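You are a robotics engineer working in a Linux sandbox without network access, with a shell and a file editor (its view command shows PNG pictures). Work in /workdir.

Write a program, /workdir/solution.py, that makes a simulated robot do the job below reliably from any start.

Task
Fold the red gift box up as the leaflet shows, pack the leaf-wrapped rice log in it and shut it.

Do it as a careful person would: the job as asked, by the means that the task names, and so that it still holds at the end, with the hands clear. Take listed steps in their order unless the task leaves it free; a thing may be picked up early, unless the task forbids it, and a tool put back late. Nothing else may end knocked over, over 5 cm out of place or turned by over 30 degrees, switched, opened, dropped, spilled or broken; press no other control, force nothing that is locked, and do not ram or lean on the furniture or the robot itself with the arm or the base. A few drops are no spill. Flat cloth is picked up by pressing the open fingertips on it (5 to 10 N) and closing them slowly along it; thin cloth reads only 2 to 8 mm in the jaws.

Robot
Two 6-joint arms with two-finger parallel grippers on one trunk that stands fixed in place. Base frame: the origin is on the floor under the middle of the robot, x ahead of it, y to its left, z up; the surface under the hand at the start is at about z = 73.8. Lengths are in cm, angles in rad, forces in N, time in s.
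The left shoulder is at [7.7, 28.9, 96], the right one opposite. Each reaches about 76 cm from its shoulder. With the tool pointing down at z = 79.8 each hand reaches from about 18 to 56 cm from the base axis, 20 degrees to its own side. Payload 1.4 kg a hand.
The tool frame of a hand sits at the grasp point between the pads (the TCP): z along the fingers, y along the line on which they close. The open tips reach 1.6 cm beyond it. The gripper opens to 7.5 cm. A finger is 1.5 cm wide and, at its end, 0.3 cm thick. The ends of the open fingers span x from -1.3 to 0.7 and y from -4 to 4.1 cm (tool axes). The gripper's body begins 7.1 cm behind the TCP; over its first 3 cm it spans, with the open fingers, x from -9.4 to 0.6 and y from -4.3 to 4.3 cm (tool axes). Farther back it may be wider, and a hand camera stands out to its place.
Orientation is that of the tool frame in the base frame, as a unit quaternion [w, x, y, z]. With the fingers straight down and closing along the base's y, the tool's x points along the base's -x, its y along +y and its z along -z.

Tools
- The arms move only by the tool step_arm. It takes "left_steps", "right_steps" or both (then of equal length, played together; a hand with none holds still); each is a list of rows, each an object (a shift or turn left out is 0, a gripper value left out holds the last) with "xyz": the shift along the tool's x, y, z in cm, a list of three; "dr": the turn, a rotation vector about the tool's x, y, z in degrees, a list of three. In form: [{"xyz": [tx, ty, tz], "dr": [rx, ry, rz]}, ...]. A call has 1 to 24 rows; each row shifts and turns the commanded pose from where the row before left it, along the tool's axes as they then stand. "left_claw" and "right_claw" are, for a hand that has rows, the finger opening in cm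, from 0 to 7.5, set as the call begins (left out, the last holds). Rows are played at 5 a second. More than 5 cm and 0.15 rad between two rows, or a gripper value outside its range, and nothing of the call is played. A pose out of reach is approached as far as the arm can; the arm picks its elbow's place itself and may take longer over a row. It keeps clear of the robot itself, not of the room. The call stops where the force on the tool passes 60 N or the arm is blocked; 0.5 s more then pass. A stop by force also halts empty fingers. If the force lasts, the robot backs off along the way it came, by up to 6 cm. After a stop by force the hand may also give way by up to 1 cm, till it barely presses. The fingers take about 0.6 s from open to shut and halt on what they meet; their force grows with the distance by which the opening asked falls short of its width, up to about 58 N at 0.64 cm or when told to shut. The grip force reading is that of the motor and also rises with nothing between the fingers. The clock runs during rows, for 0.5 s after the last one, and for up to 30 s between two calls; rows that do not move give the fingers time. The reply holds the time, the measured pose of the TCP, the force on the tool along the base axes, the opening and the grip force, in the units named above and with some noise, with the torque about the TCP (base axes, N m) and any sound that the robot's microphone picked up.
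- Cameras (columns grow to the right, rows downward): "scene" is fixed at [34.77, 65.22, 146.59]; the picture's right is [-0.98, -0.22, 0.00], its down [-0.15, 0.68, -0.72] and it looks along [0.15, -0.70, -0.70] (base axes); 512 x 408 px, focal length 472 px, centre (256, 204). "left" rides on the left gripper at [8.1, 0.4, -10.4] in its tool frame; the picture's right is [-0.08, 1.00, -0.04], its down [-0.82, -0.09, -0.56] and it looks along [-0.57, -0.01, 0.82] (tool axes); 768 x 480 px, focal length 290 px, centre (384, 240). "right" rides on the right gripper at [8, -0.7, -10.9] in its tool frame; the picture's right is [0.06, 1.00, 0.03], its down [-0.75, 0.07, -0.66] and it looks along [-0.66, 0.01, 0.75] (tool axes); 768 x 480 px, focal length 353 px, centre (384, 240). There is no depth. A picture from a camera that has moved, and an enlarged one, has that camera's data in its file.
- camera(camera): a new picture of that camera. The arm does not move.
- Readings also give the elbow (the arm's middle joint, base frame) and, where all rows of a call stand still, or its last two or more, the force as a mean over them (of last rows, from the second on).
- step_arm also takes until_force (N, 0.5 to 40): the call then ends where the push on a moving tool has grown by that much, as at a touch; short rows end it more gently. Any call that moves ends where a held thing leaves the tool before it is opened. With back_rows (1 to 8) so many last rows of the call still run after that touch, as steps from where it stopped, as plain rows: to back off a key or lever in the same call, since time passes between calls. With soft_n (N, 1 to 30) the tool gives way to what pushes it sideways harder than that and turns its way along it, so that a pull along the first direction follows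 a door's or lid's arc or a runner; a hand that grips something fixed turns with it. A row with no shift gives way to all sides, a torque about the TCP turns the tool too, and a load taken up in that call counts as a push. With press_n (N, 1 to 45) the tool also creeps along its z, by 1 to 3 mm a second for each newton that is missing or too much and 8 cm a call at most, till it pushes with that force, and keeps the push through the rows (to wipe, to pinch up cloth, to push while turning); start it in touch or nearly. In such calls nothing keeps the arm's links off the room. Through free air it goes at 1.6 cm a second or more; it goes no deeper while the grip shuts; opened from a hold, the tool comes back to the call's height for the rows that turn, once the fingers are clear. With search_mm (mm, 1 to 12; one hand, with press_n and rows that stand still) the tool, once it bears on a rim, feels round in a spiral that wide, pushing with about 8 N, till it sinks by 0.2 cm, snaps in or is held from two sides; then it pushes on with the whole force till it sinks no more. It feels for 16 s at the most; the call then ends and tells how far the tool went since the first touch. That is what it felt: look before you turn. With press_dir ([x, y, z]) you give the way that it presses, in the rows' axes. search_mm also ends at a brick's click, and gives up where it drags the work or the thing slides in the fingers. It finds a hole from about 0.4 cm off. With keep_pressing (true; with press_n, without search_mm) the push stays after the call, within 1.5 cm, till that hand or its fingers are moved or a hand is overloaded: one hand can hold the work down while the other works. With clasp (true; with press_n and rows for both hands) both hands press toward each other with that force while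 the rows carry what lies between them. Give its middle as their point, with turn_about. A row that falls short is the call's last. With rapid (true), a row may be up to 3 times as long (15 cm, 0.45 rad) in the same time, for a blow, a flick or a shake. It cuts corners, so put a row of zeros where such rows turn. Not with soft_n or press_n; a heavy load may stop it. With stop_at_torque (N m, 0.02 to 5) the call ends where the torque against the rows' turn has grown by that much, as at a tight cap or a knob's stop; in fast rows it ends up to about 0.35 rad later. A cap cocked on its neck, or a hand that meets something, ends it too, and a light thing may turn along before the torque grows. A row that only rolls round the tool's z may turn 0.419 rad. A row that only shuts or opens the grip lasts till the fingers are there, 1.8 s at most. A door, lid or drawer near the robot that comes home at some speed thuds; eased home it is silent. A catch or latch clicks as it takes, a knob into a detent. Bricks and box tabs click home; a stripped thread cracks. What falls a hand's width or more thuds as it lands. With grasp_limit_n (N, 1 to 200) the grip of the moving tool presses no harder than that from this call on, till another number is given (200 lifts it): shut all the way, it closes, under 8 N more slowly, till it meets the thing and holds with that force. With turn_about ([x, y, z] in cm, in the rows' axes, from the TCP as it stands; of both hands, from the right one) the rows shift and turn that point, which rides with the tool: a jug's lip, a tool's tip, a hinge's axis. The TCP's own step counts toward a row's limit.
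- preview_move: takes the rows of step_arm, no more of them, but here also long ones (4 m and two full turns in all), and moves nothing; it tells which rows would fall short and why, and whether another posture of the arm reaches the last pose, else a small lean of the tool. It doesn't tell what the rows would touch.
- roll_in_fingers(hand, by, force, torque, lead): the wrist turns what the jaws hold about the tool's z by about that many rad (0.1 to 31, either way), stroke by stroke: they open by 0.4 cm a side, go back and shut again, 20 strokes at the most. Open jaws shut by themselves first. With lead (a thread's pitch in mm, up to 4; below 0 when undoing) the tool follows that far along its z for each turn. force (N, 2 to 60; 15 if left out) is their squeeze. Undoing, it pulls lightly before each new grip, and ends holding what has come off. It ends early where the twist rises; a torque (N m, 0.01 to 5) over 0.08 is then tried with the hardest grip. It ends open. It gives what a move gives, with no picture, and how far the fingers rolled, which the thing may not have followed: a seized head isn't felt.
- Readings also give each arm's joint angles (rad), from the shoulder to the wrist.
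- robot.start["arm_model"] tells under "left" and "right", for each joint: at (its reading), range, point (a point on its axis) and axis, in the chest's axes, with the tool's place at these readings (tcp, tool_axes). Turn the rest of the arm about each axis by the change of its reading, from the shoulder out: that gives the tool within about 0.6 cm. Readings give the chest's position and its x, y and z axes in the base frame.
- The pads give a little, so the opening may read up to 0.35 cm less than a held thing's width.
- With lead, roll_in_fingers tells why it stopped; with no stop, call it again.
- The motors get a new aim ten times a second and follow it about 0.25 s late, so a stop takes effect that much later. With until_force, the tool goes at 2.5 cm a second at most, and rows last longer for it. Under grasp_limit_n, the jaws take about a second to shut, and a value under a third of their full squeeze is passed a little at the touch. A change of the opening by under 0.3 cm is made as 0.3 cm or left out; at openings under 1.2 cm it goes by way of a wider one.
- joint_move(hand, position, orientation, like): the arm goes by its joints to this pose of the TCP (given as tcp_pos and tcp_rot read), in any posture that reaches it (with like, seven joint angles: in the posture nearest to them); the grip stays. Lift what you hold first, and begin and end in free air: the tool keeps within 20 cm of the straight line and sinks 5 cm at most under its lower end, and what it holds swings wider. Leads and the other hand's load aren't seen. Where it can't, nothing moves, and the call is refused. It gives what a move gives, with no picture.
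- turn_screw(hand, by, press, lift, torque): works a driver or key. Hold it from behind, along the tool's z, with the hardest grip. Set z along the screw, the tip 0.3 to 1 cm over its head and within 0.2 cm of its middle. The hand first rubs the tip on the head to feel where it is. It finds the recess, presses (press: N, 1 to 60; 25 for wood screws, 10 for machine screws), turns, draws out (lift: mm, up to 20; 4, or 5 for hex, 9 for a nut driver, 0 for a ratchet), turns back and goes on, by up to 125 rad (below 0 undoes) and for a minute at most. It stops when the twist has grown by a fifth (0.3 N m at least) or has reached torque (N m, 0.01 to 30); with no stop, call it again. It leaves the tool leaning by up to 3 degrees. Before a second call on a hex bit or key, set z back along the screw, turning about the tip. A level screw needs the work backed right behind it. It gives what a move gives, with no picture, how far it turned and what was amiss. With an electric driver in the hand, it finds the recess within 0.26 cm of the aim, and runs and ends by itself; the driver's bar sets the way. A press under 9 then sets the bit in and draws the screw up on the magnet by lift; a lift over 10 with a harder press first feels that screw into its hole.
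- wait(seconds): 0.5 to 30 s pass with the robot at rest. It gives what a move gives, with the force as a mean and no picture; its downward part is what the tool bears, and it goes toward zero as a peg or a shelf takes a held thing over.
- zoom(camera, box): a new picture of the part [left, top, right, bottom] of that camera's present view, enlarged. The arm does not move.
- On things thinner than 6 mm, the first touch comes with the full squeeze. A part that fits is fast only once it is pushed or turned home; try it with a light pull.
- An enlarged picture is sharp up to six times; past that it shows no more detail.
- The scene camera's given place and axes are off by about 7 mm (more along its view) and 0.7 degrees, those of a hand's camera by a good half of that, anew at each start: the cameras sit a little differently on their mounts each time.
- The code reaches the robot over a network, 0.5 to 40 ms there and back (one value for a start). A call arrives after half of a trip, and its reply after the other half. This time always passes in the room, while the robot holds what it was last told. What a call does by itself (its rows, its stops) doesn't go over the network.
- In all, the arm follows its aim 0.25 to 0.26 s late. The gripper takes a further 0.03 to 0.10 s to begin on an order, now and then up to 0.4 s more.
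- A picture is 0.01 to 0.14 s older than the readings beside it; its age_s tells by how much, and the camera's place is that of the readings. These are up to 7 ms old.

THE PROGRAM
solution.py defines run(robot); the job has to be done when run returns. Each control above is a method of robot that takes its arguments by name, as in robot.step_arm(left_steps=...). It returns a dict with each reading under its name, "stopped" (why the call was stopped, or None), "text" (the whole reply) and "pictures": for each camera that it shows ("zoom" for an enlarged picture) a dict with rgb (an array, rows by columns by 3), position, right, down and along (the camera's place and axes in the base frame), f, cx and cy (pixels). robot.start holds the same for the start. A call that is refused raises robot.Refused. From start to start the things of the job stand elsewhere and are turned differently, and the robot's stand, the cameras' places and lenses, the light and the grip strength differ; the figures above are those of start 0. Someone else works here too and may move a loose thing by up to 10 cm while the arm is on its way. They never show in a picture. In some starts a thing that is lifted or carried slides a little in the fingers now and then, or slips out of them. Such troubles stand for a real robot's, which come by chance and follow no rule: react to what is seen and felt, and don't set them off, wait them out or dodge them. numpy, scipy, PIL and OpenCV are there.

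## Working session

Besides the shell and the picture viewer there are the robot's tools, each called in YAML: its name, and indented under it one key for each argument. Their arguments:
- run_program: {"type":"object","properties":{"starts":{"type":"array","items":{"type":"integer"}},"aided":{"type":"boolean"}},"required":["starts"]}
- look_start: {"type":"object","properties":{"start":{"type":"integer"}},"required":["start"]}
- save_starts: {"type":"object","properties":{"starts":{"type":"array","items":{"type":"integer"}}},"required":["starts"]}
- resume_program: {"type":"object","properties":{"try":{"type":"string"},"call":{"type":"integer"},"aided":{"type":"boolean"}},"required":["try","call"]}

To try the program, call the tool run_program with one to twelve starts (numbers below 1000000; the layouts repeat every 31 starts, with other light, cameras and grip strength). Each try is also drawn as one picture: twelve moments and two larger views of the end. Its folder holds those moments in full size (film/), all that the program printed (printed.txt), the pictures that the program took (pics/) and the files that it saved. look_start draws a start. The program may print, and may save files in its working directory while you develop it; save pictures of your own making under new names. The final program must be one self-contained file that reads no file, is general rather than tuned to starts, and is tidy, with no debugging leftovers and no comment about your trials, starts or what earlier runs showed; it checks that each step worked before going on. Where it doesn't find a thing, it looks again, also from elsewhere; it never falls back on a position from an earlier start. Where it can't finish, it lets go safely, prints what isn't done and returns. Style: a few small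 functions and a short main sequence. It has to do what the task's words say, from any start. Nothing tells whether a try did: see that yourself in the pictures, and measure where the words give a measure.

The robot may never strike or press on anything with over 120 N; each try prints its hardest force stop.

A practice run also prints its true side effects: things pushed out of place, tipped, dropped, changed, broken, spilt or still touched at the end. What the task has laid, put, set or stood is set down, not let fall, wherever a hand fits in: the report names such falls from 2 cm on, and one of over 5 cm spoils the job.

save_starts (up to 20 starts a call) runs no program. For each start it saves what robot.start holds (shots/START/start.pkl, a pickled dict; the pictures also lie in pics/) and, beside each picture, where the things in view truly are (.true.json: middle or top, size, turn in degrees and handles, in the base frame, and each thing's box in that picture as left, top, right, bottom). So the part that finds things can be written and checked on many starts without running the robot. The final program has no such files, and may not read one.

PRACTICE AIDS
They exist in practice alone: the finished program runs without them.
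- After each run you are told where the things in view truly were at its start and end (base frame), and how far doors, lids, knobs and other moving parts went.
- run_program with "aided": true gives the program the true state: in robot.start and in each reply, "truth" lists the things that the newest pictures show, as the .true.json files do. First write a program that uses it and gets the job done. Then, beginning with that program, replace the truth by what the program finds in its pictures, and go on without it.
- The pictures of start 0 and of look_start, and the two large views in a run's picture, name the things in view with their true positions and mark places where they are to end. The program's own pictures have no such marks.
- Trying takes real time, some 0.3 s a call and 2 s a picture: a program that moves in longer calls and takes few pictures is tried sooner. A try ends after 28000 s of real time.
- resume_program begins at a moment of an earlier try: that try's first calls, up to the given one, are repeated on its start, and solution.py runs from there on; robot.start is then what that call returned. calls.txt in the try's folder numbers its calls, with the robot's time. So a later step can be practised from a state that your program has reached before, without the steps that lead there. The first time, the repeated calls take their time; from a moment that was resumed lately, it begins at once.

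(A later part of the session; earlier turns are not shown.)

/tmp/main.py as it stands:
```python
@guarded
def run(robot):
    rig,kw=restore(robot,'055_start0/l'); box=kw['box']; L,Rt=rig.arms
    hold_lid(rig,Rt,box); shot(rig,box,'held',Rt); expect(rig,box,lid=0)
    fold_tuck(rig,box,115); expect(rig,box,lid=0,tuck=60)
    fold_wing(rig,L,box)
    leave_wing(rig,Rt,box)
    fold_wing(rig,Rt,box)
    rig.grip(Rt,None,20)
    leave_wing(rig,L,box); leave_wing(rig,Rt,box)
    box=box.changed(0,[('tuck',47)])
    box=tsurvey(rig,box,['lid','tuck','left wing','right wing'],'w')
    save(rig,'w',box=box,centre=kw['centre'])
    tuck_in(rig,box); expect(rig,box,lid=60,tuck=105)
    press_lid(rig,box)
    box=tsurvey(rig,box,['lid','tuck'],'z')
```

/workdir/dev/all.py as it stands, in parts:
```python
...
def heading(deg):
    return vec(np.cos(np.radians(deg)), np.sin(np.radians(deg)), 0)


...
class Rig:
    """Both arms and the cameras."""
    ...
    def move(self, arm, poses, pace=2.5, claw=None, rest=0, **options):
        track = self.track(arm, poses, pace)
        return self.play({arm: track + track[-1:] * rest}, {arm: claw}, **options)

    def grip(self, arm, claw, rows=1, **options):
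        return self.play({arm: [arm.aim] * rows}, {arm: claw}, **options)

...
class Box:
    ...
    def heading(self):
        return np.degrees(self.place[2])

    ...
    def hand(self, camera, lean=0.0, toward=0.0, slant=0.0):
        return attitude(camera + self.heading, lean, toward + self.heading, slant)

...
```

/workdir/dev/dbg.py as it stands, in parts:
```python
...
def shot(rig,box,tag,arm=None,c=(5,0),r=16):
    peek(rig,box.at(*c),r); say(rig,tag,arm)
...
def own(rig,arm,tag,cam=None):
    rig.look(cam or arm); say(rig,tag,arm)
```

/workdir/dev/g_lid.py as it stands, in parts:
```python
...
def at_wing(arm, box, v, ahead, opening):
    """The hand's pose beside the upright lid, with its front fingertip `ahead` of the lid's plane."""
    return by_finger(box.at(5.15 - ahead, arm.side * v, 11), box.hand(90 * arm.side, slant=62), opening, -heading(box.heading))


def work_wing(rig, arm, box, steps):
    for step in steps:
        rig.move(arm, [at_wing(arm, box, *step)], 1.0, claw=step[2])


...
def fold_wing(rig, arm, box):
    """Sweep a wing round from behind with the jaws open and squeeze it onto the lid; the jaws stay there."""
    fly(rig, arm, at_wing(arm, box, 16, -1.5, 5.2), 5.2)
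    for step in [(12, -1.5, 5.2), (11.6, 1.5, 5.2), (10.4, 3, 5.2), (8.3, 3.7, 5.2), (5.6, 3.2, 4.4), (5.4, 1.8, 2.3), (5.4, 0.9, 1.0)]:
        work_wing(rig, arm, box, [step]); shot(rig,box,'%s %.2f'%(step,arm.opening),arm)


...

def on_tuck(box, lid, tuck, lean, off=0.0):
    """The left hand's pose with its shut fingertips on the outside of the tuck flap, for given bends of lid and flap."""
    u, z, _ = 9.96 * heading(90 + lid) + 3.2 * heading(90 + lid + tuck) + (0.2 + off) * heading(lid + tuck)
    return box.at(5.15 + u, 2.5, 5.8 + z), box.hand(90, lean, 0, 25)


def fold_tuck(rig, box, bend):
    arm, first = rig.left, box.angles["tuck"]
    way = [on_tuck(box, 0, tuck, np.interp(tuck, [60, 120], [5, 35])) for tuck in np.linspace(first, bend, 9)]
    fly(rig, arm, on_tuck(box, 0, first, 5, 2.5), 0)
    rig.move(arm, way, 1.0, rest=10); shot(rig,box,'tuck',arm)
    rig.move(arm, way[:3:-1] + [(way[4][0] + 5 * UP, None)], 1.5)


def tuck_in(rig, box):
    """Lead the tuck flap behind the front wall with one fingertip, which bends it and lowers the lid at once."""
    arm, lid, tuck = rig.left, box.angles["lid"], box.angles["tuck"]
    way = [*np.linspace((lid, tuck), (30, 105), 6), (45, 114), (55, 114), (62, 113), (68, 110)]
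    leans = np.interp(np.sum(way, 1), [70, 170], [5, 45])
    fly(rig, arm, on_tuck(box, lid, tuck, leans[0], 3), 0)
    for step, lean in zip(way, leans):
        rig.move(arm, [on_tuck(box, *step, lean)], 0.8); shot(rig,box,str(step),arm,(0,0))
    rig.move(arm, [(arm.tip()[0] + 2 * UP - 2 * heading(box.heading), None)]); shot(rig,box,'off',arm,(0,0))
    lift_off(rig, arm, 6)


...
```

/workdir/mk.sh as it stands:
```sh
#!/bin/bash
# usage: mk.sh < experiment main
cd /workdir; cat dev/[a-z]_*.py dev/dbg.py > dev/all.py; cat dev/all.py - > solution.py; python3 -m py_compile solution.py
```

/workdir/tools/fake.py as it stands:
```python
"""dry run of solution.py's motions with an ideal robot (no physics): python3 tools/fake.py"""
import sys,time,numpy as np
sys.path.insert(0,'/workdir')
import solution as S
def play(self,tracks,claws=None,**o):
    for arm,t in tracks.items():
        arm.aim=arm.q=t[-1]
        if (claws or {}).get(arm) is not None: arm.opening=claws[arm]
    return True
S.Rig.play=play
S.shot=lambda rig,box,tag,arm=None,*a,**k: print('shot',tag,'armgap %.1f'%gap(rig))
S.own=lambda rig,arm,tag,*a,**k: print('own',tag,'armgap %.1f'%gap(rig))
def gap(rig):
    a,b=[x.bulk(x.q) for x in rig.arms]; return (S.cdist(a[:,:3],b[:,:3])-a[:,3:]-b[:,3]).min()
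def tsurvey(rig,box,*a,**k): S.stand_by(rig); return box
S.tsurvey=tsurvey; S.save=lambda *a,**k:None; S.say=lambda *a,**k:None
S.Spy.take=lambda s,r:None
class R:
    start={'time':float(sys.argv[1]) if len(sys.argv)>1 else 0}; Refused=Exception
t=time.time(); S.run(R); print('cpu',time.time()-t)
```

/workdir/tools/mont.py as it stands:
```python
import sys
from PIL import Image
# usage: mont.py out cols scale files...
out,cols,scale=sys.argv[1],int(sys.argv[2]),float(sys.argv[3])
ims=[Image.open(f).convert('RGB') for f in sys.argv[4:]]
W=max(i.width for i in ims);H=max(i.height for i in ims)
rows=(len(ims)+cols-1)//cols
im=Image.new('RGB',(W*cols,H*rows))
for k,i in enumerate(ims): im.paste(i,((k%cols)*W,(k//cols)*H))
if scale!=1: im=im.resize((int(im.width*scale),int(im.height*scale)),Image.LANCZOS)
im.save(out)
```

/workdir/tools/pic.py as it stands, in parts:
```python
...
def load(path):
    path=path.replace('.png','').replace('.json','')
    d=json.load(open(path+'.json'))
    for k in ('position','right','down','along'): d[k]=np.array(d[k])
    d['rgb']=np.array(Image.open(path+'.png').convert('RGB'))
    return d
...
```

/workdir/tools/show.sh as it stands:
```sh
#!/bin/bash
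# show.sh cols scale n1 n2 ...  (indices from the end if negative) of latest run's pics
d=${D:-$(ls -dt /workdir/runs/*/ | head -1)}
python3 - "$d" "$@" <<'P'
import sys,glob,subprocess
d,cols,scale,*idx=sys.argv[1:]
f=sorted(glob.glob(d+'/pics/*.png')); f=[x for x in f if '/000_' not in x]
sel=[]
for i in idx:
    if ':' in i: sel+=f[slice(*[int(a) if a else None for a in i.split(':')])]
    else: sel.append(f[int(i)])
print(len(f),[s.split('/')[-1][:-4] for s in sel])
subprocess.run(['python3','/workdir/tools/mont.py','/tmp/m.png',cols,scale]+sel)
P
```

```bash
cd /workdir && cat > tools/lid.sh <<'E'
#!/bin/bash
d=${1:-$(ls -dt /workdir/runs/*/ | head -1)}
sed -E 's/ (e[FB][LR]|[oti][LR]|F|B)=-?[0-9]+\??//g' $d/printed.txt | cut -c1-200
E
chmod +x tools/lid.sh; tools/lid.sh | head -24
```

```text
#470 held tip [47.97 -2.84 11.22] aim [47.54 -2.72 11.  ] F [-0.  0.  0.] box [42.4, 4.9, 73.9] 3 t0 tuck=13
#473 tuck tip [46.02  6.12 17.17] aim [44.2   6.66 14.58] F [ 1. -0.  4.] box [42.4, 4.9, 73.8] 2 t0 tuck=54
#477 (12, -1.5, 5.2) 5.17 tip [50.8  16.36 10.69] aim [50.92 16.42 11.  ] F [11.  4. -2.] box [41.8, 5.1, 73.9] 3 t0 tuck=27 wR=2
#479 (11.6, 1.5, 5.2) 5.17 tip [48.45 16.07 10.8 ] aim [47.94 15.91 11.  ] F [ 5.  1. -2.] box [41.8, 5.1, 73.8] 3 t0 tuck=27 wL=16 wR=2
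#481 (10.4, 3, 5.2) 5.17 tip [47.18 15.25 10.85] aim [46.49 14.65 11.  ] F [ 7.  4. -0.] box [41.8, 5.1, 73.8] 3 t0 tuck=27 wL=44 wR=2
#483 (8.3, 3.7, 5.2) 5.19 tip [45.99 12.95 10.73] aim [45.87 12.53 11.  ] F [ 3.  2. -0.] box [41.8, 5.1, 73.8] 3 t0 tuck=27 wL=93 wR=2
#485 (5.6, 3.2, 4.4) 4.39 tip [46.06 10.14 10.76] aim [46.07  9.83 11.  ] F [ 5.  2. -1.] box [41.8, 5.1, 73.8] 3 t0 tuck=27 wL=137 wR=2
#487 (5.4, 1.8, 2.3) 2.29 tip [45.93  9.87 10.72] aim [46.43  9.65 11.  ] F [-4.  0. -0.] box [41.9, 5.2, 73.8] 3 t0 tuck=27 wL=149
#489 (5.4, 0.9, 1.0) 1.00 tip [46.37  9.84 10.74] aim [46.68  9.66 11.  ] F [-3.  0. -1.] box [41.8, 5.2, 73.9] 3 t0 lid=-2 tuck=16 wL=166
#494 (12, -1.5, 5.2) 5.22 tip [51.85 -7.59 11.13] aim [51.83 -7.56 11.  ] F [ 5. -1. -1.] box [41.8, 5.2, 73.9] 3 t0 lid=-2 tuck=17 wL=166
#496 (11.6, 1.5, 5.2) 5.22 tip [49.11 -7.49 10.9 ] aim [48.82 -7.28 11.  ] F [ 6. -1. -1.] box [41.1, 5.5, 73.8] -1 t0 lid=-4 tuck=20 wL=168 wR=7
#498 (10.4, 3, 5.2) 5.21 tip [47.94 -6.79 10.91] aim [47.27 -6.14 11.  ] F [10. -2. -1.] box [41.1, 5.5, 73.8] -2 t0 lid=-4 tuck=20 wL=169 wR=22
#500 (8.3, 3.7, 5.2) 5.22 tip [47.04 -4.72 10.65] aim [46.49 -4.06 11.  ] F [ 7. -1. -2.] box [41.1, 5.5, 73.8] -2 t0 lid=-4 tuck=20 wL=169 wR=67
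#502 (5.6, 3.2, 4.4) 4.42 tip [46.21 -1.94 10.79] aim [46.49 -1.36 11.  ] F [ 5. -1. -1.] box [41.0, 5.6, 73.9] -2 t0 lid=-4 tuck=20 wL=169 wR=131
#504 (5.4, 1.8, 2.3) 2.33 tip [46.45 -1.61 10.77] aim [46.83 -1.15 11.  ] F [-3. -2.  1.] box [41.4, 5.2, 73.8] 2 t0 lid=-4 tuck=20 wL=167 wR=144
#506 (5.4, 0.9, 1.0) 0.94 tip [46.82 -1.49 10.76] aim [47.08 -1.14 11.  ] F [-3. -2.  0.] box [41.3, 5.3, 73.8] 2 t0 lid=-4 tuck=20 wL=168 wR=166
#516 [41.51  4.34] 2.2 box [41.3, 5.3, 73.8] 2 t0 lid=-11 tuck=20 wL=100 wR=96
SAVED w call 516
#519 [-11.1  20.5] tip [48.19  7.06 18.6 ] aim [48.14  7.1  18.76] F [12. -4.  2.] box [41.3, 5.3, 73.8] 2 t0 lid=-11 tuck=23 wL=100 wR=96
#521 [-2.88 37.4 ] tip [45.65  7.   18.51] aim [45.4  7.  18.5] F [ 4. -2.  0.] box [41.3, 5.3, 73.8] 2 t0 tuck=25 wL=100 wR=96
#523 [ 5.34 54.3 ] tip [43.27  6.88 17.71] aim [42.96  6.91 17.51] F [ 3. -0.  1.] box [41.3, 5.3, 73.8] 2 t0 lid=11 tuck=27 wL=100 wR=96
#525 [13.56 71.2 ] tip [41.38  6.58 16.27] aim [41.05  6.84 15.97] F [ 8. -4.  2.] box [41.3, 5.3, 73.8] 2 t0 lid=24 tuck=27 wL=100 wR=96
#527 [21.78 88.1 ] tip [40.31  6.48 14.67] aim [39.78  6.79 14.14] F [ 6. -5.  2.] box [41.3, 5.3, 73.8] 2 t0 lid=35 tuck=27 wL=100 wR=96
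#529 [ 30. 105.] tip [39.57  6.34 13.08] aim [39.17  6.76 12.3 ] F [-0. -1.  5.] box [41.6, 5.3, 73.9] 1 t0 lid=46 tuck=27 wL=100 wR=96
```

```bash
cd /workdir && tools/show.sh 4 0.6 0 1 3 8 15 -12 -8 -4
```

```text
35 ['530_zoom', '536_zoom', '543_zoom', '553_zoom', '570_zoom', '592_zoom', '600_zoom', '612_zoom']
```

View /tmp/m.png

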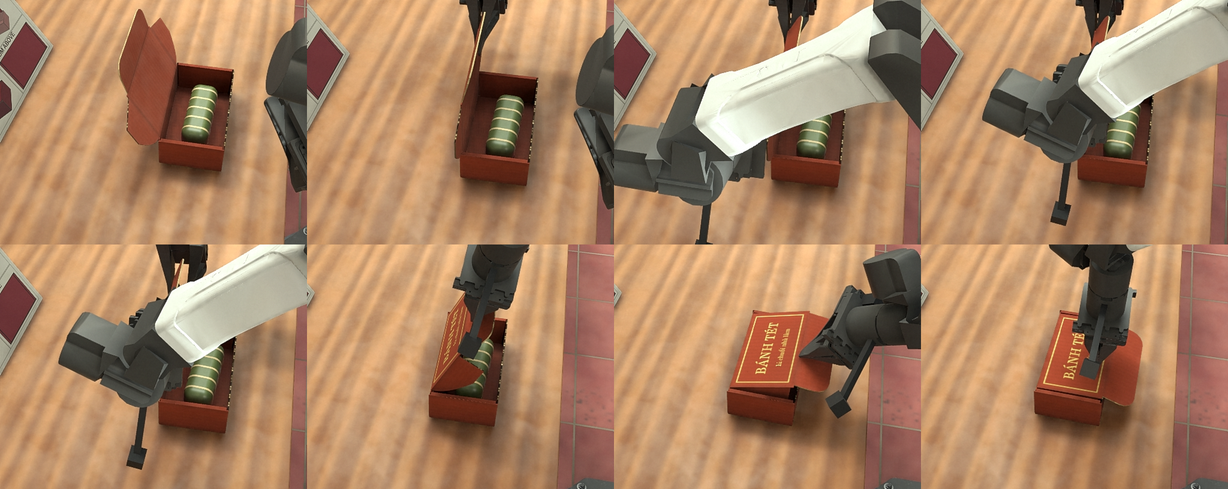

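```bash
cd /workdir && cat >> dev/dbg.py <<'E'
_play=Rig.play; LAG=[]
def _logged(self,tracks,claws=None,**o):
    b={a:(a.aim,a.q) for a in tracks}; r=_play(self,tracks,claws,**o)
    for a,t in tracks.items(): LAG.append((self.robot.n,a.name,b[a][0],b[a][1],np.array(t),a.q))
    pickle.dump(LAG,open('lag.pkl','wb')); return r
Rig.play=_logged
E
python3 - <<'E'
s=open('/workdir/dev/g_lid.py').read()
s=s.replace('''def on_tuck(box, lid, tuck, lean, off=0.0):''','''def on_tuck(box, lid, tuck, lean, far, off=0.0):''').replace('3.2 * heading(90 + lid + tuck)','far * heading(90 + lid + tuck)')
s=s.replace('''np.interp(tuck, [60, 120], [5, 35])) for tuck''','''np.interp(tuck, [75, 120], [3, 35]), 4.5) for tuck''').replace('first, 5, 2.5)','first, 5, 4.5, 2.5)')
s=s.replace('''    rig.move(arm, way, 1.0, rest=10); shot(rig,box,'tuck',arm)
''','''    for w in way: rig.move(arm, [w], 1.0); own(rig,arm,'tuck',rig.right)
    rig.grip(arm, None, 10)
''')
s=s.replace('leans[0], 3)','leans[0], 3.6, 3)').replace('*step, lean)','*step, lean, 3.6)')
s=s.replace('arm.side * v, 11), box.hand(90 * arm.side, slant=62)','arm.side * v, 10.7), box.hand(90 * arm.side, slant=66)')
s=s.replace('(5.6, 3.2, 4.4), (5.4, 1.8, 2.3), (5.4, 0.9, 1.0)','(5.7, 3.2, 4.4), (5.7, 1.8, 2.3), (5.7, 0.9, 1.05)')
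s=s.replace("work_wing(rig, arm, box, [step]); shot(rig,box,'%s %.2f'%(step,arm.opening),arm)","work_wing(rig, arm, box, [step])\n    shot(rig,box,'%s %.2f'%(step,arm.opening),arm)")
open('/workdir/dev/g_lid.py','w').write(s)
E
./mk.sh < /tmp/main.py && python3 tools/fake.py | tail -3
```

```text
shot off armgap 25.3
shot pressed armgap 25.1
cpu 0.23324131965637207
```

resume_program:
  try: "055_start0"
  call: 465
  aided: true

```text
start 0: the program ran to its end; ended at 822 s after 90 calls; force stops 0; side effects: none; picture: runs/057_start0/film.png
truly, at the start (base frame, cm): red gift box middle [42.1, 5.6, 73.9], turned -86.0 degrees; leaf-wrapped rice log middle [56.2, -11.8, 76.0], turned -72.0 degrees; red gift box inside top [42.5, 5.6, 74.0], turned -86.0 degrees; red gift box left front ear middle [33.7, 16.1, 73.9], turned to -0.0 degrees (shut 90.0, open 0.0); red gift box front wall middle [34.2, 5.1, 73.9], turned to -0.0 degrees (shut 90.0, open 0.0); red gift box right inner wall middle [43.2, -12.4, 73.9], turned to -0.0 degrees (shut 90.0, open 0.0); red gift box right wall top middle [43.1, -9.4, 73.9], turned to -0.0 degrees (shut 90.0, open 0.0); red gift box left outer wall middle [41.4, 17.5, 73.9], turned to -0.0 degrees (shut 90.0, open 0.0); red gift box right front ear middle [35.1, -5.9, 73.9], turned to -0.0 degrees (shut 90.0, open 0.0); red gift box left wall top middle [41.2, 20.6, 73.9], turned to -0.0 degrees (shut 90.0, open 0.0); red gift box right outer wall middle [42.9, -6.3, 73.9], turned to -0.0 degrees (shut 90.0, open 0.0); red gift box left inner wall middle [41.0, 23.6, 73.9], turned to -0.0 degrees (shut 90.0, open 0.0); red gift box left back ear middle [49.2, 17.1, 73.9], turned to -0.0 degrees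 (shut 90.0, open 0.0); red gift box back wall middle [50.1, 6.1, 73.9], turned to -0.0 degrees (shut 90.0, open 0.0); red gift box right back ear middle [50.6, -5.0, 73.9], turned to -0.0 degrees (shut 90.0, open 0.0); filter chamber middle [44.2, -40.7, 76.5], turned -90.0 degrees
truly, at the end (base frame, cm): red gift box middle [40.4, 6.2, 73.8], turned -101.0 degrees; leaf-wrapped rice log middle [39.7, 6.3, 76.1], turned -16.0 degrees; red gift box left lid wing middle [44.4, 13.3, 84.4], turned to 103.0 degrees (shut 90.0, open 0.0); red gift box left wall top middle [42.1, 14.9, 79.6], turned to 86.6 degrees (shut 90.0, open 0.0); red gift box tuck flap middle [42.0, 5.8, 90.2], turned to 67.5 degrees (shut 90.0, open 0.0); red gift box left outer wall middle [42.2, 15.1, 76.7], turned to 89.5 degrees (shut 90.0, open 0.0); red gift box left inner wall middle [42.1, 14.6, 76.8], turned to 92.6 degrees (shut 90.0, open 0.0); red gift box right lid wing middle [42.8, -4.9, 84.6], turned to 1.3 degrees (shut 90.0, open 0.0); red gift box front wall middle [35.3, 7.2, 76.7], turned to 89.4 degrees (shut 90.0, open 0.0); red gift box left back ear middle [45.0, 14.3, 76.6], turned to 89.4 degrees (shut 90.0, open 0.0); filter chamber middle [44.2, -40.7, 76.5], turned -90.0 degrees; red gift box right wall top middle [38.6, -2.5, 79.6], turned to 87.8 degrees (shut 90.0, open 0.0); glass with sweet milk middle [31.6, -50.5, 78.0], turned -86.0 degrees; red gift box lid middle [44.9, 5.3, 84.5], turned to 7.1 degrees (shut 90.0, open 0.0); red gift box right outer wall middle [38.6, -2.8, 76.7], turned to 89.5 degrees (shut 90.0, open 0.0); red gift box right inner wall middle [38.7, -2.3, 76.8], turned to 91.5 degrees (shut 90.0, open 0.0)
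truly, parts that move: red gift box left front ear turns from 90 (shut) to 0 (open) degrees: -0 at the start, -0 to 89.4 on the way, 89.4 at the end; red gift box front wall turns from 90 (shut) to 0 (open) degrees: -0 at the start, -0 to 89.5 on the way, 89.4 at the end; red gift box right inner wall turns from 90 (shut) to 0 (open) degrees: -0 at the start, -0 to 91.5 on the way, 91.5 at the end; red gift box right wall top turns from 90 (shut) to 0 (open) degrees: -0 at the start, -0 to 87.8 on the way, 87.8 at the end; red gift box left outer wall turns from 90 (shut) to 0 (open) degrees: -0 at the start, -0 to 89.5 on the way, 89.5 at the end; red gift box right front ear turns from 90 (shut) to 0 (open) degrees: -0 at the start, -0 to 89.4 on the way, 89.4 at the end; red gift box left wall top turns from 90 (shut) to 0 (open) degrees: -0 at the start, -0 to 86.6 on the way, 86.6 at the end; red gift box right outer wall turns from 90 (shut) to 0 (open) degrees: -0 at the start, -0 to 89.5 on the way, 89.5 at the end
tL=87 iL=93 oR=90 tR=88 iR=92 wL=103 wR=2
#527 [-2.08 68.84] tip [43.19  7.48 17.22] aim [42.95  7.31 17.36] F [ 8. -3.  2.] box [40.1, 6.2, 73.8] -10 t0 F=90 B=91 tuck=70 eFL=89? eFR=89 eBL=90? eBR=90? oL=90 tL=87 iL=93 oR=90 tR=88 iR=92 wL=103 wR=2
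#529 [ 5.94 77.88] tip [41.62  7.86 16.31] aim [41.26  7.61 16.29] F [ 7. -4.  2.] box [40.1, 6.2, 73.8] -10 t0 F=90 B=91 lid=8 tuck=78 eFL=89? eFR=89 eBL=90? eBR=90? oL=90 tL=87 iL=93 oR=90 tR=88 iR=92 wL=103 wR=2
#531 [13.96 86.92] tip [40.06  8.01 15.06] aim [39.89  7.85 14.98] F [ 6. -1.  3.] box [40.1, 6.2, 73.8] -10 t0 F=90 B=91 lid=17 tuck=88 eFL=89? eFR=89 eBL=90? eBR=90? oL=90 tL=87 iL=93 oR=90 tR=88 iR=92 wL=103 wR=2
#533 [21.98 95.96] tip [39.29  8.14 13.78] aim [38.88  8.03 13.52] F [ 5. -2.  3.] box [40.1, 6.2, 73.8] -10 t0 F=90 B=91 lid=24 tuck=102 eFL=89? eFR=89 eBL=90? eBR=90? oL=90 tL=87 iL=93 oR=90 tR=88 iR=92 wL=103 wR=2
#535 [ 30. 105.] tip [38.47  8.42 12.21] aim [38.23  8.15 12.01] F [ 3. -3.  2.] box [40.1, 6.2, 73.8] -10 t0 F=90 B=91 lid=35 tuck=113 eFL=89? eFR=89 eBL=90? eBR=90? oL=90 tL=87 iL=93 oR=90 tR=88 iR=92 wL=103 wR=2
#537 (45, 114) tip [37.5   8.41  9.99] aim [37.39  8.3   9.55] F [-0.  1.  4.] box [40.4, 6.2, 73.8] -11 t0 F=90 B=91 lid=43 tuck=113 eFL=89? eFR=89 eBL=90? eBR=90? oL=90 tL=87 iL=93 oR=90 tR=88 iR=92 wL=103
#539 (55, 114) tip [36.86  8.65  8.16] aim [36.88  8.39  8.01] F [1. 0. 2.] box [40.4, 6.2, 73.8] -11 t0 F=90 B=90 lid=12 tuck=66 eFL=89? eFR=89 eBL=90? eBR=90? oL=90 tL=87 iL=93 oR=90 tR=88 iR=92 wL=103
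#541 (62, 113) tip [36.6   8.76  6.85] aim [36.62  8.44  6.9 ] F [ 0. -0.  3.] box [40.4, 6.2, 73.8] -11 t0 F=90 B=90 lid=12 tuck=65 eFL=89? eFR=89 eBL=90? eBR=90? oL=90 tL=87 iL=93 oR=90 tR=88 iR=92 wL=103
#543 (68, 110) tip [36.44  8.71  5.99] aim [36.37  8.48  5.93] F [ 1. -1.  4.] box [40.4, 6.2, 73.8] -11 t0 F=90 B=90 lid=12 tuck=65 eFL=89? eFR=89 eBL=90? eBR=90? oL=90 tL=87 iL=93 oR=90 tR=88 iR=92 wL=103
#545 off tip [34.5   9.2   7.86] aim [34.47  9.06  7.99] F [ 1. -1. -2.] box [40.4, 6.2, 73.8] -11 t0 F=89 B=90 lid=12 tuck=65 eFL=89? eFR=89 eBL=90? eBR=90? oL=90 tL=87 iL=93 oR=90 tR=88 iR=92 wL=103
#550 pressed tip [36.99  8.75  5.37] aim [37.03  8.69  5.12] F [-2.  0.  2.] box [40.4, 6.2, 73.8] -11 t0 F=89 B=89 lid=11 tuck=114 eFL=89? eFR=89 eBL=90? eBR=90? oL=90 tL=87 iL=93 oR=90 tR=88 iR=92 wL=103
#555 [40.61  5.31] -11.2 box [40.4, 6.2, 73.8] -11 t0 F=89 B=89? lid=7 tuck=68 eFL=89? eFR=89 eBL=89 eBR=90? oL=90 tL=87 iL=93 oR=90 tR=88 iR=92? wL=103
```

```bash
cd /workdir && tools/lid.sh | head -19
```

```text
#470 held tip [48.15 -2.83 10.94] aim [47.55 -2.72 10.7 ] F [2. 0. 0.] box [42.7, 5.0, 73.8] 2 t0 tuck=13
#473 tuck tip [46.59  6.73 19.9 ] aim [46.35  6.75 20.19] F [ 7. -2.  2.] box [42.6, 5.0, 73.8] 2 t0 tuck=20
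#475 tuck tip [46.15  6.7  19.84] aim [45.4   6.71 19.9 ] F [ 9. -4.  2.] box [42.6, 5.0, 73.8] 2 t0 tuck=25
#477 tuck tip [45.64  6.67 19.55] aim [44.53  6.68 19.4 ] F [ 6. -1.  3.] box [42.6, 5.0, 73.8] 2 t0 tuck=33
#479 tuck tip [45.12  6.64 19.24] aim [43.8   6.65 18.73] F [ 4. -1.  0.] box [42.6, 5.0, 73.8] 2 t0 tuck=42
#481 tuck tip [44.65  6.58 18.71] aim [43.23  6.63 17.91] F [ 5. -1.  4.] box [42.6, 5.0, 73.8] 2 t0 tuck=51
#483 tuck tip [44.13  6.56 17.9 ] aim [42.85  6.61 16.98] F [ 9. -4.  4.] box [42.6, 5.0, 73.8] 2 t0 tuck=66
#485 tuck tip [43.73  6.57 16.77] aim [42.69  6.61 15.99] F [ 7. -1.  3.] box [42.6, 5.0, 73.8] 2 t0 tuck=83
#487 tuck tip [43.67  6.59 15.86] aim [42.75  6.61 14.99] F [ 4. -1.  2.] box [42.6, 5.0, 73.8] 2 t0 tuck=96
#489 tuck tip [43.84  6.61 14.95] aim [43.03  6.62 14.03] F [ 6. -3.  2.] box [42.6, 5.0, 73.9] 2 t0 tuck=110
#500 (5.7, 0.9, 1.05) 1.03 tip [46.51 10.26 10.45] aim [46.69  9.96 10.7 ] F [-2.  0. -1.] box [42.1, 5.0, 73.9] 4 t0 lid=-2 tuck=61 wL=162 wR=2
   !! call 509 stopped in row 1 (left hand): the held thing left the tool; the commanded pose is now the measured one ['stopped in row 1 (left hand): the held thing left the tool; the commanded pose i
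#512 (5.7, 0.9, 1.05) 1.02 tip [47.22 -1.63 10.8 ] aim [47.12 -1.44 10.7 ] F [-6. -1.  0.] box [40.1, 6.2, 73.9] -10 t0 lid=-3 tuck=60 wL=172
#522 [40.27  5.24] -10.1 box [40.1, 6.2, 73.8] -10 t0 lid=-10 tuck=60 wL=103 wR=2
SAVED w call 522
#525 [-10.1  59.8] tip [45.09  7.2  17.93] aim [44.92  6.95 18.09] F [11. -5.  3.] box [40.1, 6.2, 73.8] -10 t0 lid=-9 tuck=61 wL=103 wR=2
#527 [-2.08 68.84] tip [43.19  7.48 17.22] aim [42.95  7.31 17.36] F [ 8. -3.  2.] box [40.1, 6.2, 73.8] -10 t0 tuck=70 wL=103 wR=2
#529 [ 5.94 77.88] tip [41.62  7.86 16.31] aim [41.26  7.61 16.29] F [ 7. -4.  2.] box [40.1, 6.2, 73.8] -10 t0 lid=8 tuck=78 wL=103 wR=2
#531 [13.96 86.92] tip [40.06  8.01 15.06] aim [39.89  7.85 14.98] F [ 6. -1.  3.] box [40.1, 6.2, 73.8] -10 t0 lid=17 tuck=88 wL=103 wR=2
```

```bash
cd /workdir && cat > /tmp/t.py <<'E'
import sys,pickle; sys.path.insert(0,'/workdir')
import numpy as np
np.set_printoptions(precision=0,suppress=True,linewidth=200)
for n,name,a0,q0,t,q in pickle.load(open('/workdir/runs/057_start0/lag.pkl','rb')):
    tt=np.r_[[a0],t]; d=np.diff(tt,axis=0)
    print(n,name[0],len(t),'tot',1000*(tt[-1]-tt[0]),'last',1000*d[-1],'lag',1000*(tt[-1]-q))
E
python3 /tmp/t.py; tools/show.sh 4 0.6 0 10 11 12
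```

```text
466 r 9 tot [  68. 1303. -755. -385. -807. -603.] last [  8. 145. -84. -43. -90. -67.] lag [ 1.  9. -6. -4. -9. -4.]
467 r 9 tot [ 201.  -28.   91. -461.   66.  435.] last [ 22.   3.   1. -40.  11.  41.] lag [  5.  -8.  13. -32.   1.  16.]
468 r 4 tot [  20. -103.  191. -118.   10.   36.] last [  5. -25.  46. -29.   3.   9.] lag [  8. -10.  17.  -1.   6.  12.]
469 r 1 tot [ 0. -0.  0. -0.  0.  0.] last [ 0. -0.  0. -0.  0.  0.] lag [ 9. -7. 13.  7. 10.  6.]
471 l 10 tot [  519.  1082. -1100.   -17.    29.  -126.] last [  52.  108. -110.   -2.    3.  -13.] lag [  2.  18. -35.  27.   5.  -9.]
472 l 3 tot [ 20. -65. 120. -32. -10.  25.] last [  7. -21.  39. -10.  -4.   9.] lag [ 1. -8.  1.  8. -4.  0.]
474 l 1 tot [ 11. -37.  67. -34.   3.  11.] last [ 11. -37.  67. -34.   3.  11.] lag [ 5. -9.  8. 18. -6.  3.]
476 l 1 tot [ 11. -32.  67. -38.   3.  11.] last [ 11. -32.  67. -38.   3.  11.] lag [  6.  -7.  11.  27. -13.   5.]
478 l 1 tot [  9. -25.  63. -41.   3.   9.] last [  9. -25.  63. -41.   3.   9.] lag [  7.   3.   9.  35. -17.   7.]
480 l 1 tot [  7. -17.  57. -42.   2.   8.] last [  7. -17.  57. -42.   2.   8.] lag [  6.   7.  13.  33. -21.   5.]
482 l 1 tot [ 11. -27.  77. -72.  14.   7.] last [ 11. -27.  77. -72.  14.   7.] lag [  7.   8.  16.  23. -13.  11.]
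484 l 2 tot [  44. -114.  224. -247.   96.   11.] last [  23.  -54.  109. -123.   49.    4.] lag [  7.   6.  10.  22. -11.   5.]
486 l 2 tot [  45.  -80.  197. -246.  102.   -4.] last [  23.  -37.   97. -124.   52.   -4.] lag [  5.   4.  16.  11. -16.   4.]
488 l 2 tot [  43.  -43.  174. -255.  104.  -22.] last [  22.  -17.   85. -130.   52.  -13.] lag [ 7. 10.  4. 23. -9.  3.]
490 l 10 tot [0. 0. 0. 0. 0. 0.] last [0. 0. 0. 0. 0. 0.] lag [ 8.  9.  3. 25. -8.  2.]
491 l 12 tot [-143.  261. -868. 1019. -316.    8.] last [  0.   3. -54.  51.   0.   0.] lag [  0.  11. -20.  13.  -6.   1.]
492 l 10 tot [-647.  446.   55.   24. -797. -839.] last [  0.  83.   0. -83.   0.   0.] lag [ -2.  -2.  12. -13.  -8.   1.]
493 l 4 tot [  94.  -67.  114. -254.  -13.  225.] last [ 23. -15.  27. -65.  -2.  57.] lag [ 3. -2. -5. -2. -5.  5.]
494 l 4 tot [   9. -106.  190. -103.   -0.   22.] last [  2. -26.  46. -25.  -0.   6.] lag [ 7. -9. 15.  5. -7. 18.]
495 l 2 tot [  31.  -63.  111. -118.    1.   77.] last [ 16. -31.  55. -59.   1.  39.] lag [ 10. -11.  18.  -6.  -9.  26.]
496 l 3 tot [  57.  -44.   80. -162.    7.  137.] last [ 19. -14.  26. -54.   3.  46.] lag [ 10. -12.  11. -20.  -5.  15.]
497 l 3 tot [  68.  -13.   35. -166.   17.  157.] last [ 23.  -3.  10. -54.   7.  51.] lag [  6.  -8.   7. -13.  -5.   7.]
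498 l 1 tot [ -1.  11. -19.  10.  -0.  -3.] last [ -1.  11. -19.  10.  -0.  -3.] lag [ 5.  1. -9. -3. -6. -3.]
499 l 1 tot [ -1.   9. -15.   8.  -0.  -2.] last [ -1.   9. -15.   8.  -0.  -2.] lag [  4.   4. -10.  -2. -11.   4.]
501 r 2 tot [ 28. -19.  42. -66.  16.  49.] last [ 14.  -9.  20. -33.   8.  24.] lag [  6. -15.  13. -14.   8.   6.]
502 r 10 tot [-243.   14.  -80.  527.  -91. -506.] last [-25.   9. -18.  65.  -4. -60.] lag [  1.  14. -16.   9.  -3.  -8.]
503 r 2 tot [  -7.  167. -301.  147.   -1.  -17.] last [  -3.   84. -151.   73.   -0.   -8.] lag [-5.  2.  2. -5. -2.  4.]
504 r 4 tot [  89.  -29.   65. -228.   20.  207.] last [ 22.  -5.  13. -54.   6.  50.] lag [  3.  -8.   7. -17.   1.  12.]
505 r 4 tot [  20. -104.  191. -126.    7.   43.] last [  5. -25.  46. -31.   2.  11.] lag [ 9. -8.  1.  6. -1.  7.]
506 r 2 tot [  35.  -50.   96. -113.   13.   74.] last [ 18. -24.  47. -56.   7.  37.] lag [ 6. -8.  3.  3. -3.  2.]
507 r 3 tot [  54.  -19.   48. -124.   25.  106.] last [ 18.  -5.  15. -40.   9.  34.] lag [13. -8. 11. -3. -5.  7.]
508 r 3 tot [  60.   15.   -9. -101.   32.  106.] last [ 20.   6.  -5. -31.  11.  33.] lag [ 14.   7.  -2.  12. -14.  -2.]
510 r 1 tot [ -3.  10. -19.  12.  -1.  -4.] last [ -3.  10. -19.  12.  -1.  -4.] lag [ 13.   9. -14.  12. -10.  -3.]
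511 r 1 tot [ 10.  17. -30.  24. -12.  -8.] last [ 10.  17. -30.  24. -12.  -8.] lag [ 4.  6. -5.  3. -3. -3.]
513 r 20 tot [0. 0. 0. 0. 0. 0.] last [0. 0. 0. 0. 0. 0.] lag [ 3.  6. -5.  4. -4. -4.]
514 l 1 tot [ -6. -12.  19.   6.  -2. -14.] last [ -6. -12.  19.   6.  -2. -14.] lag [  1.   1.  -5.  -2. -15.  -3.]
515 l 10 tot [-264.  127. -222.  677.   -5. -631.] last [-26.  18. -28.  65.   6. -61.] lag [  4.  22. -26.  17.  -9. -18.]
516 r 1 tot [ -4. -14.  24.  -4.  -2.  -6.] last [ -4. -14.  24.  -4.  -2.  -6.] lag [ 1. -6.  4.  3. -7. -0.]
517 r 10 tot [-243.   14.  -80.  527.  -91. -506.] last [-25.   9. -18.  65.  -4. -60.] lag [-3. -1. -3.  1. -2.  2.]
518 l 10 tot [   84. -1190.   573.    84.   764.   933.] last [0. 0. 0. 0. 0. 0.] lag [-12.   4.   4.  -6. -16. -14.]
519 r 10 tot [  -74. -1167.   511.   504.   807.   589.] last [0. 0. 0. 0. 0. 0.] lag [-17.  -2.   4.   5.   2.  -9.]
523 l 10 tot [  529.  1058. -1053.    38.   -22.  -339.] last [  53.  106. -105.    4.   -2.  -34.] lag [ -1.  10. -18.   5. -11. -11.]
524 l 4 tot [  13.  -81.  213. -137.    3.   14.] last [  3. -18.  50. -33.   1.   4.] lag [  3. -10.  11. -10.  -9.   2.]
526 l 3 tot [ 15. -74. 136. -67.   3.  16.] last [  5. -24.  44. -22.   1.   5.] lag [  1.  -8.   7.  -2. -12.  -2.]
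528 l 3 tot [  29. -139.  247. -208.   37.   22.] last [ 10. -44.  79. -68.  13.   7.] lag [ 6. -9. 13. -7. -9. -1.]
530 l 3 tot [  36. -125.  240. -234.   51.   19.] last [ 13. -39.  78. -77.  18.   6.] lag [  0.  -2.   8.  -7. -13.  -6.]
532 l 3 tot [  38.  -89.  211. -236.   58.   13.] last [ 13. -27.  69. -80.  20.   4.] lag [ -0.  -7.  21. -16. -17.  -2.]
534 l 3 tot [  38.  -46.  185. -249.   62.    4.] last [ 13. -12.  60. -85.  22.   1.] lag [  3.   4.   4.  -5. -14.  -2.]
536 l 4 tot [  61.   32.  240. -421.   98.   -6.] last [  16.   21.   57. -114.   25.   -3.] lag [ -1.  17.   6. -20. -10.   1.]
538 l 3 tot [  32.   86.   99. -245.   47.   -5.] last [ 11.  35.  31. -86.  16.  -2.] lag [  6.  18.   3. -28.   1.  -4.]
540 l 2 tot [  8.  65.  26. -97.   9.   3.] last [  4.  34.  12. -49.   4.   1.] lag [  6.  11.   4. -29.  -2.  -1.]
542 l 2 tot [  6.  57.  16. -73.   5.   4.] last [  3.  29.   8. -37.   2.   2.] lag [  3.   9.   2. -18.  -5.   1.]
544 l 2 tot [  41. -192.   51.  142.   32.   26.] last [ 22. -99.  23.  76.  17.  14.] lag [ -3.  -3.   6. -14. -13.   1.]
546 l 6 tot [   3. -316. -125.  452.   13.   -1.] last [ -0. -50. -30.  79.  -0.   0.] lag [ -0.   1.  -7. -13.  -8.   1.]
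547 l 6 tot [ -193.   859. -1348.  1286.  -180.     3.] last [ -32.  143. -225.  214.  -30.    0.] lag [ -6.   6. -10.  -3.  -7.  -3.]
549 l 47 tot [  56.  -57.  453. -363.   -3.   58.] last [0. 0. 0. 0. 0. 0.] lag [-1. 10. -4. -2. -4. -3.]
551 l 7 tot [   1. -131. -162.  289.    4.    3.] last [  0. -15. -34.  49.   0.   0.] lag [  3.  -7. -16.   5.  -2.  -3.]
552 l 11 tot [-713. -909.  570.  124. -216.  167.] last [0. 0. 0. 0. 0. 0.] lag [-10.   6.   8. -18. -22.  -2.]
31 ['531_zoom', '555_right', '566_zoom', '579_zoom']
```

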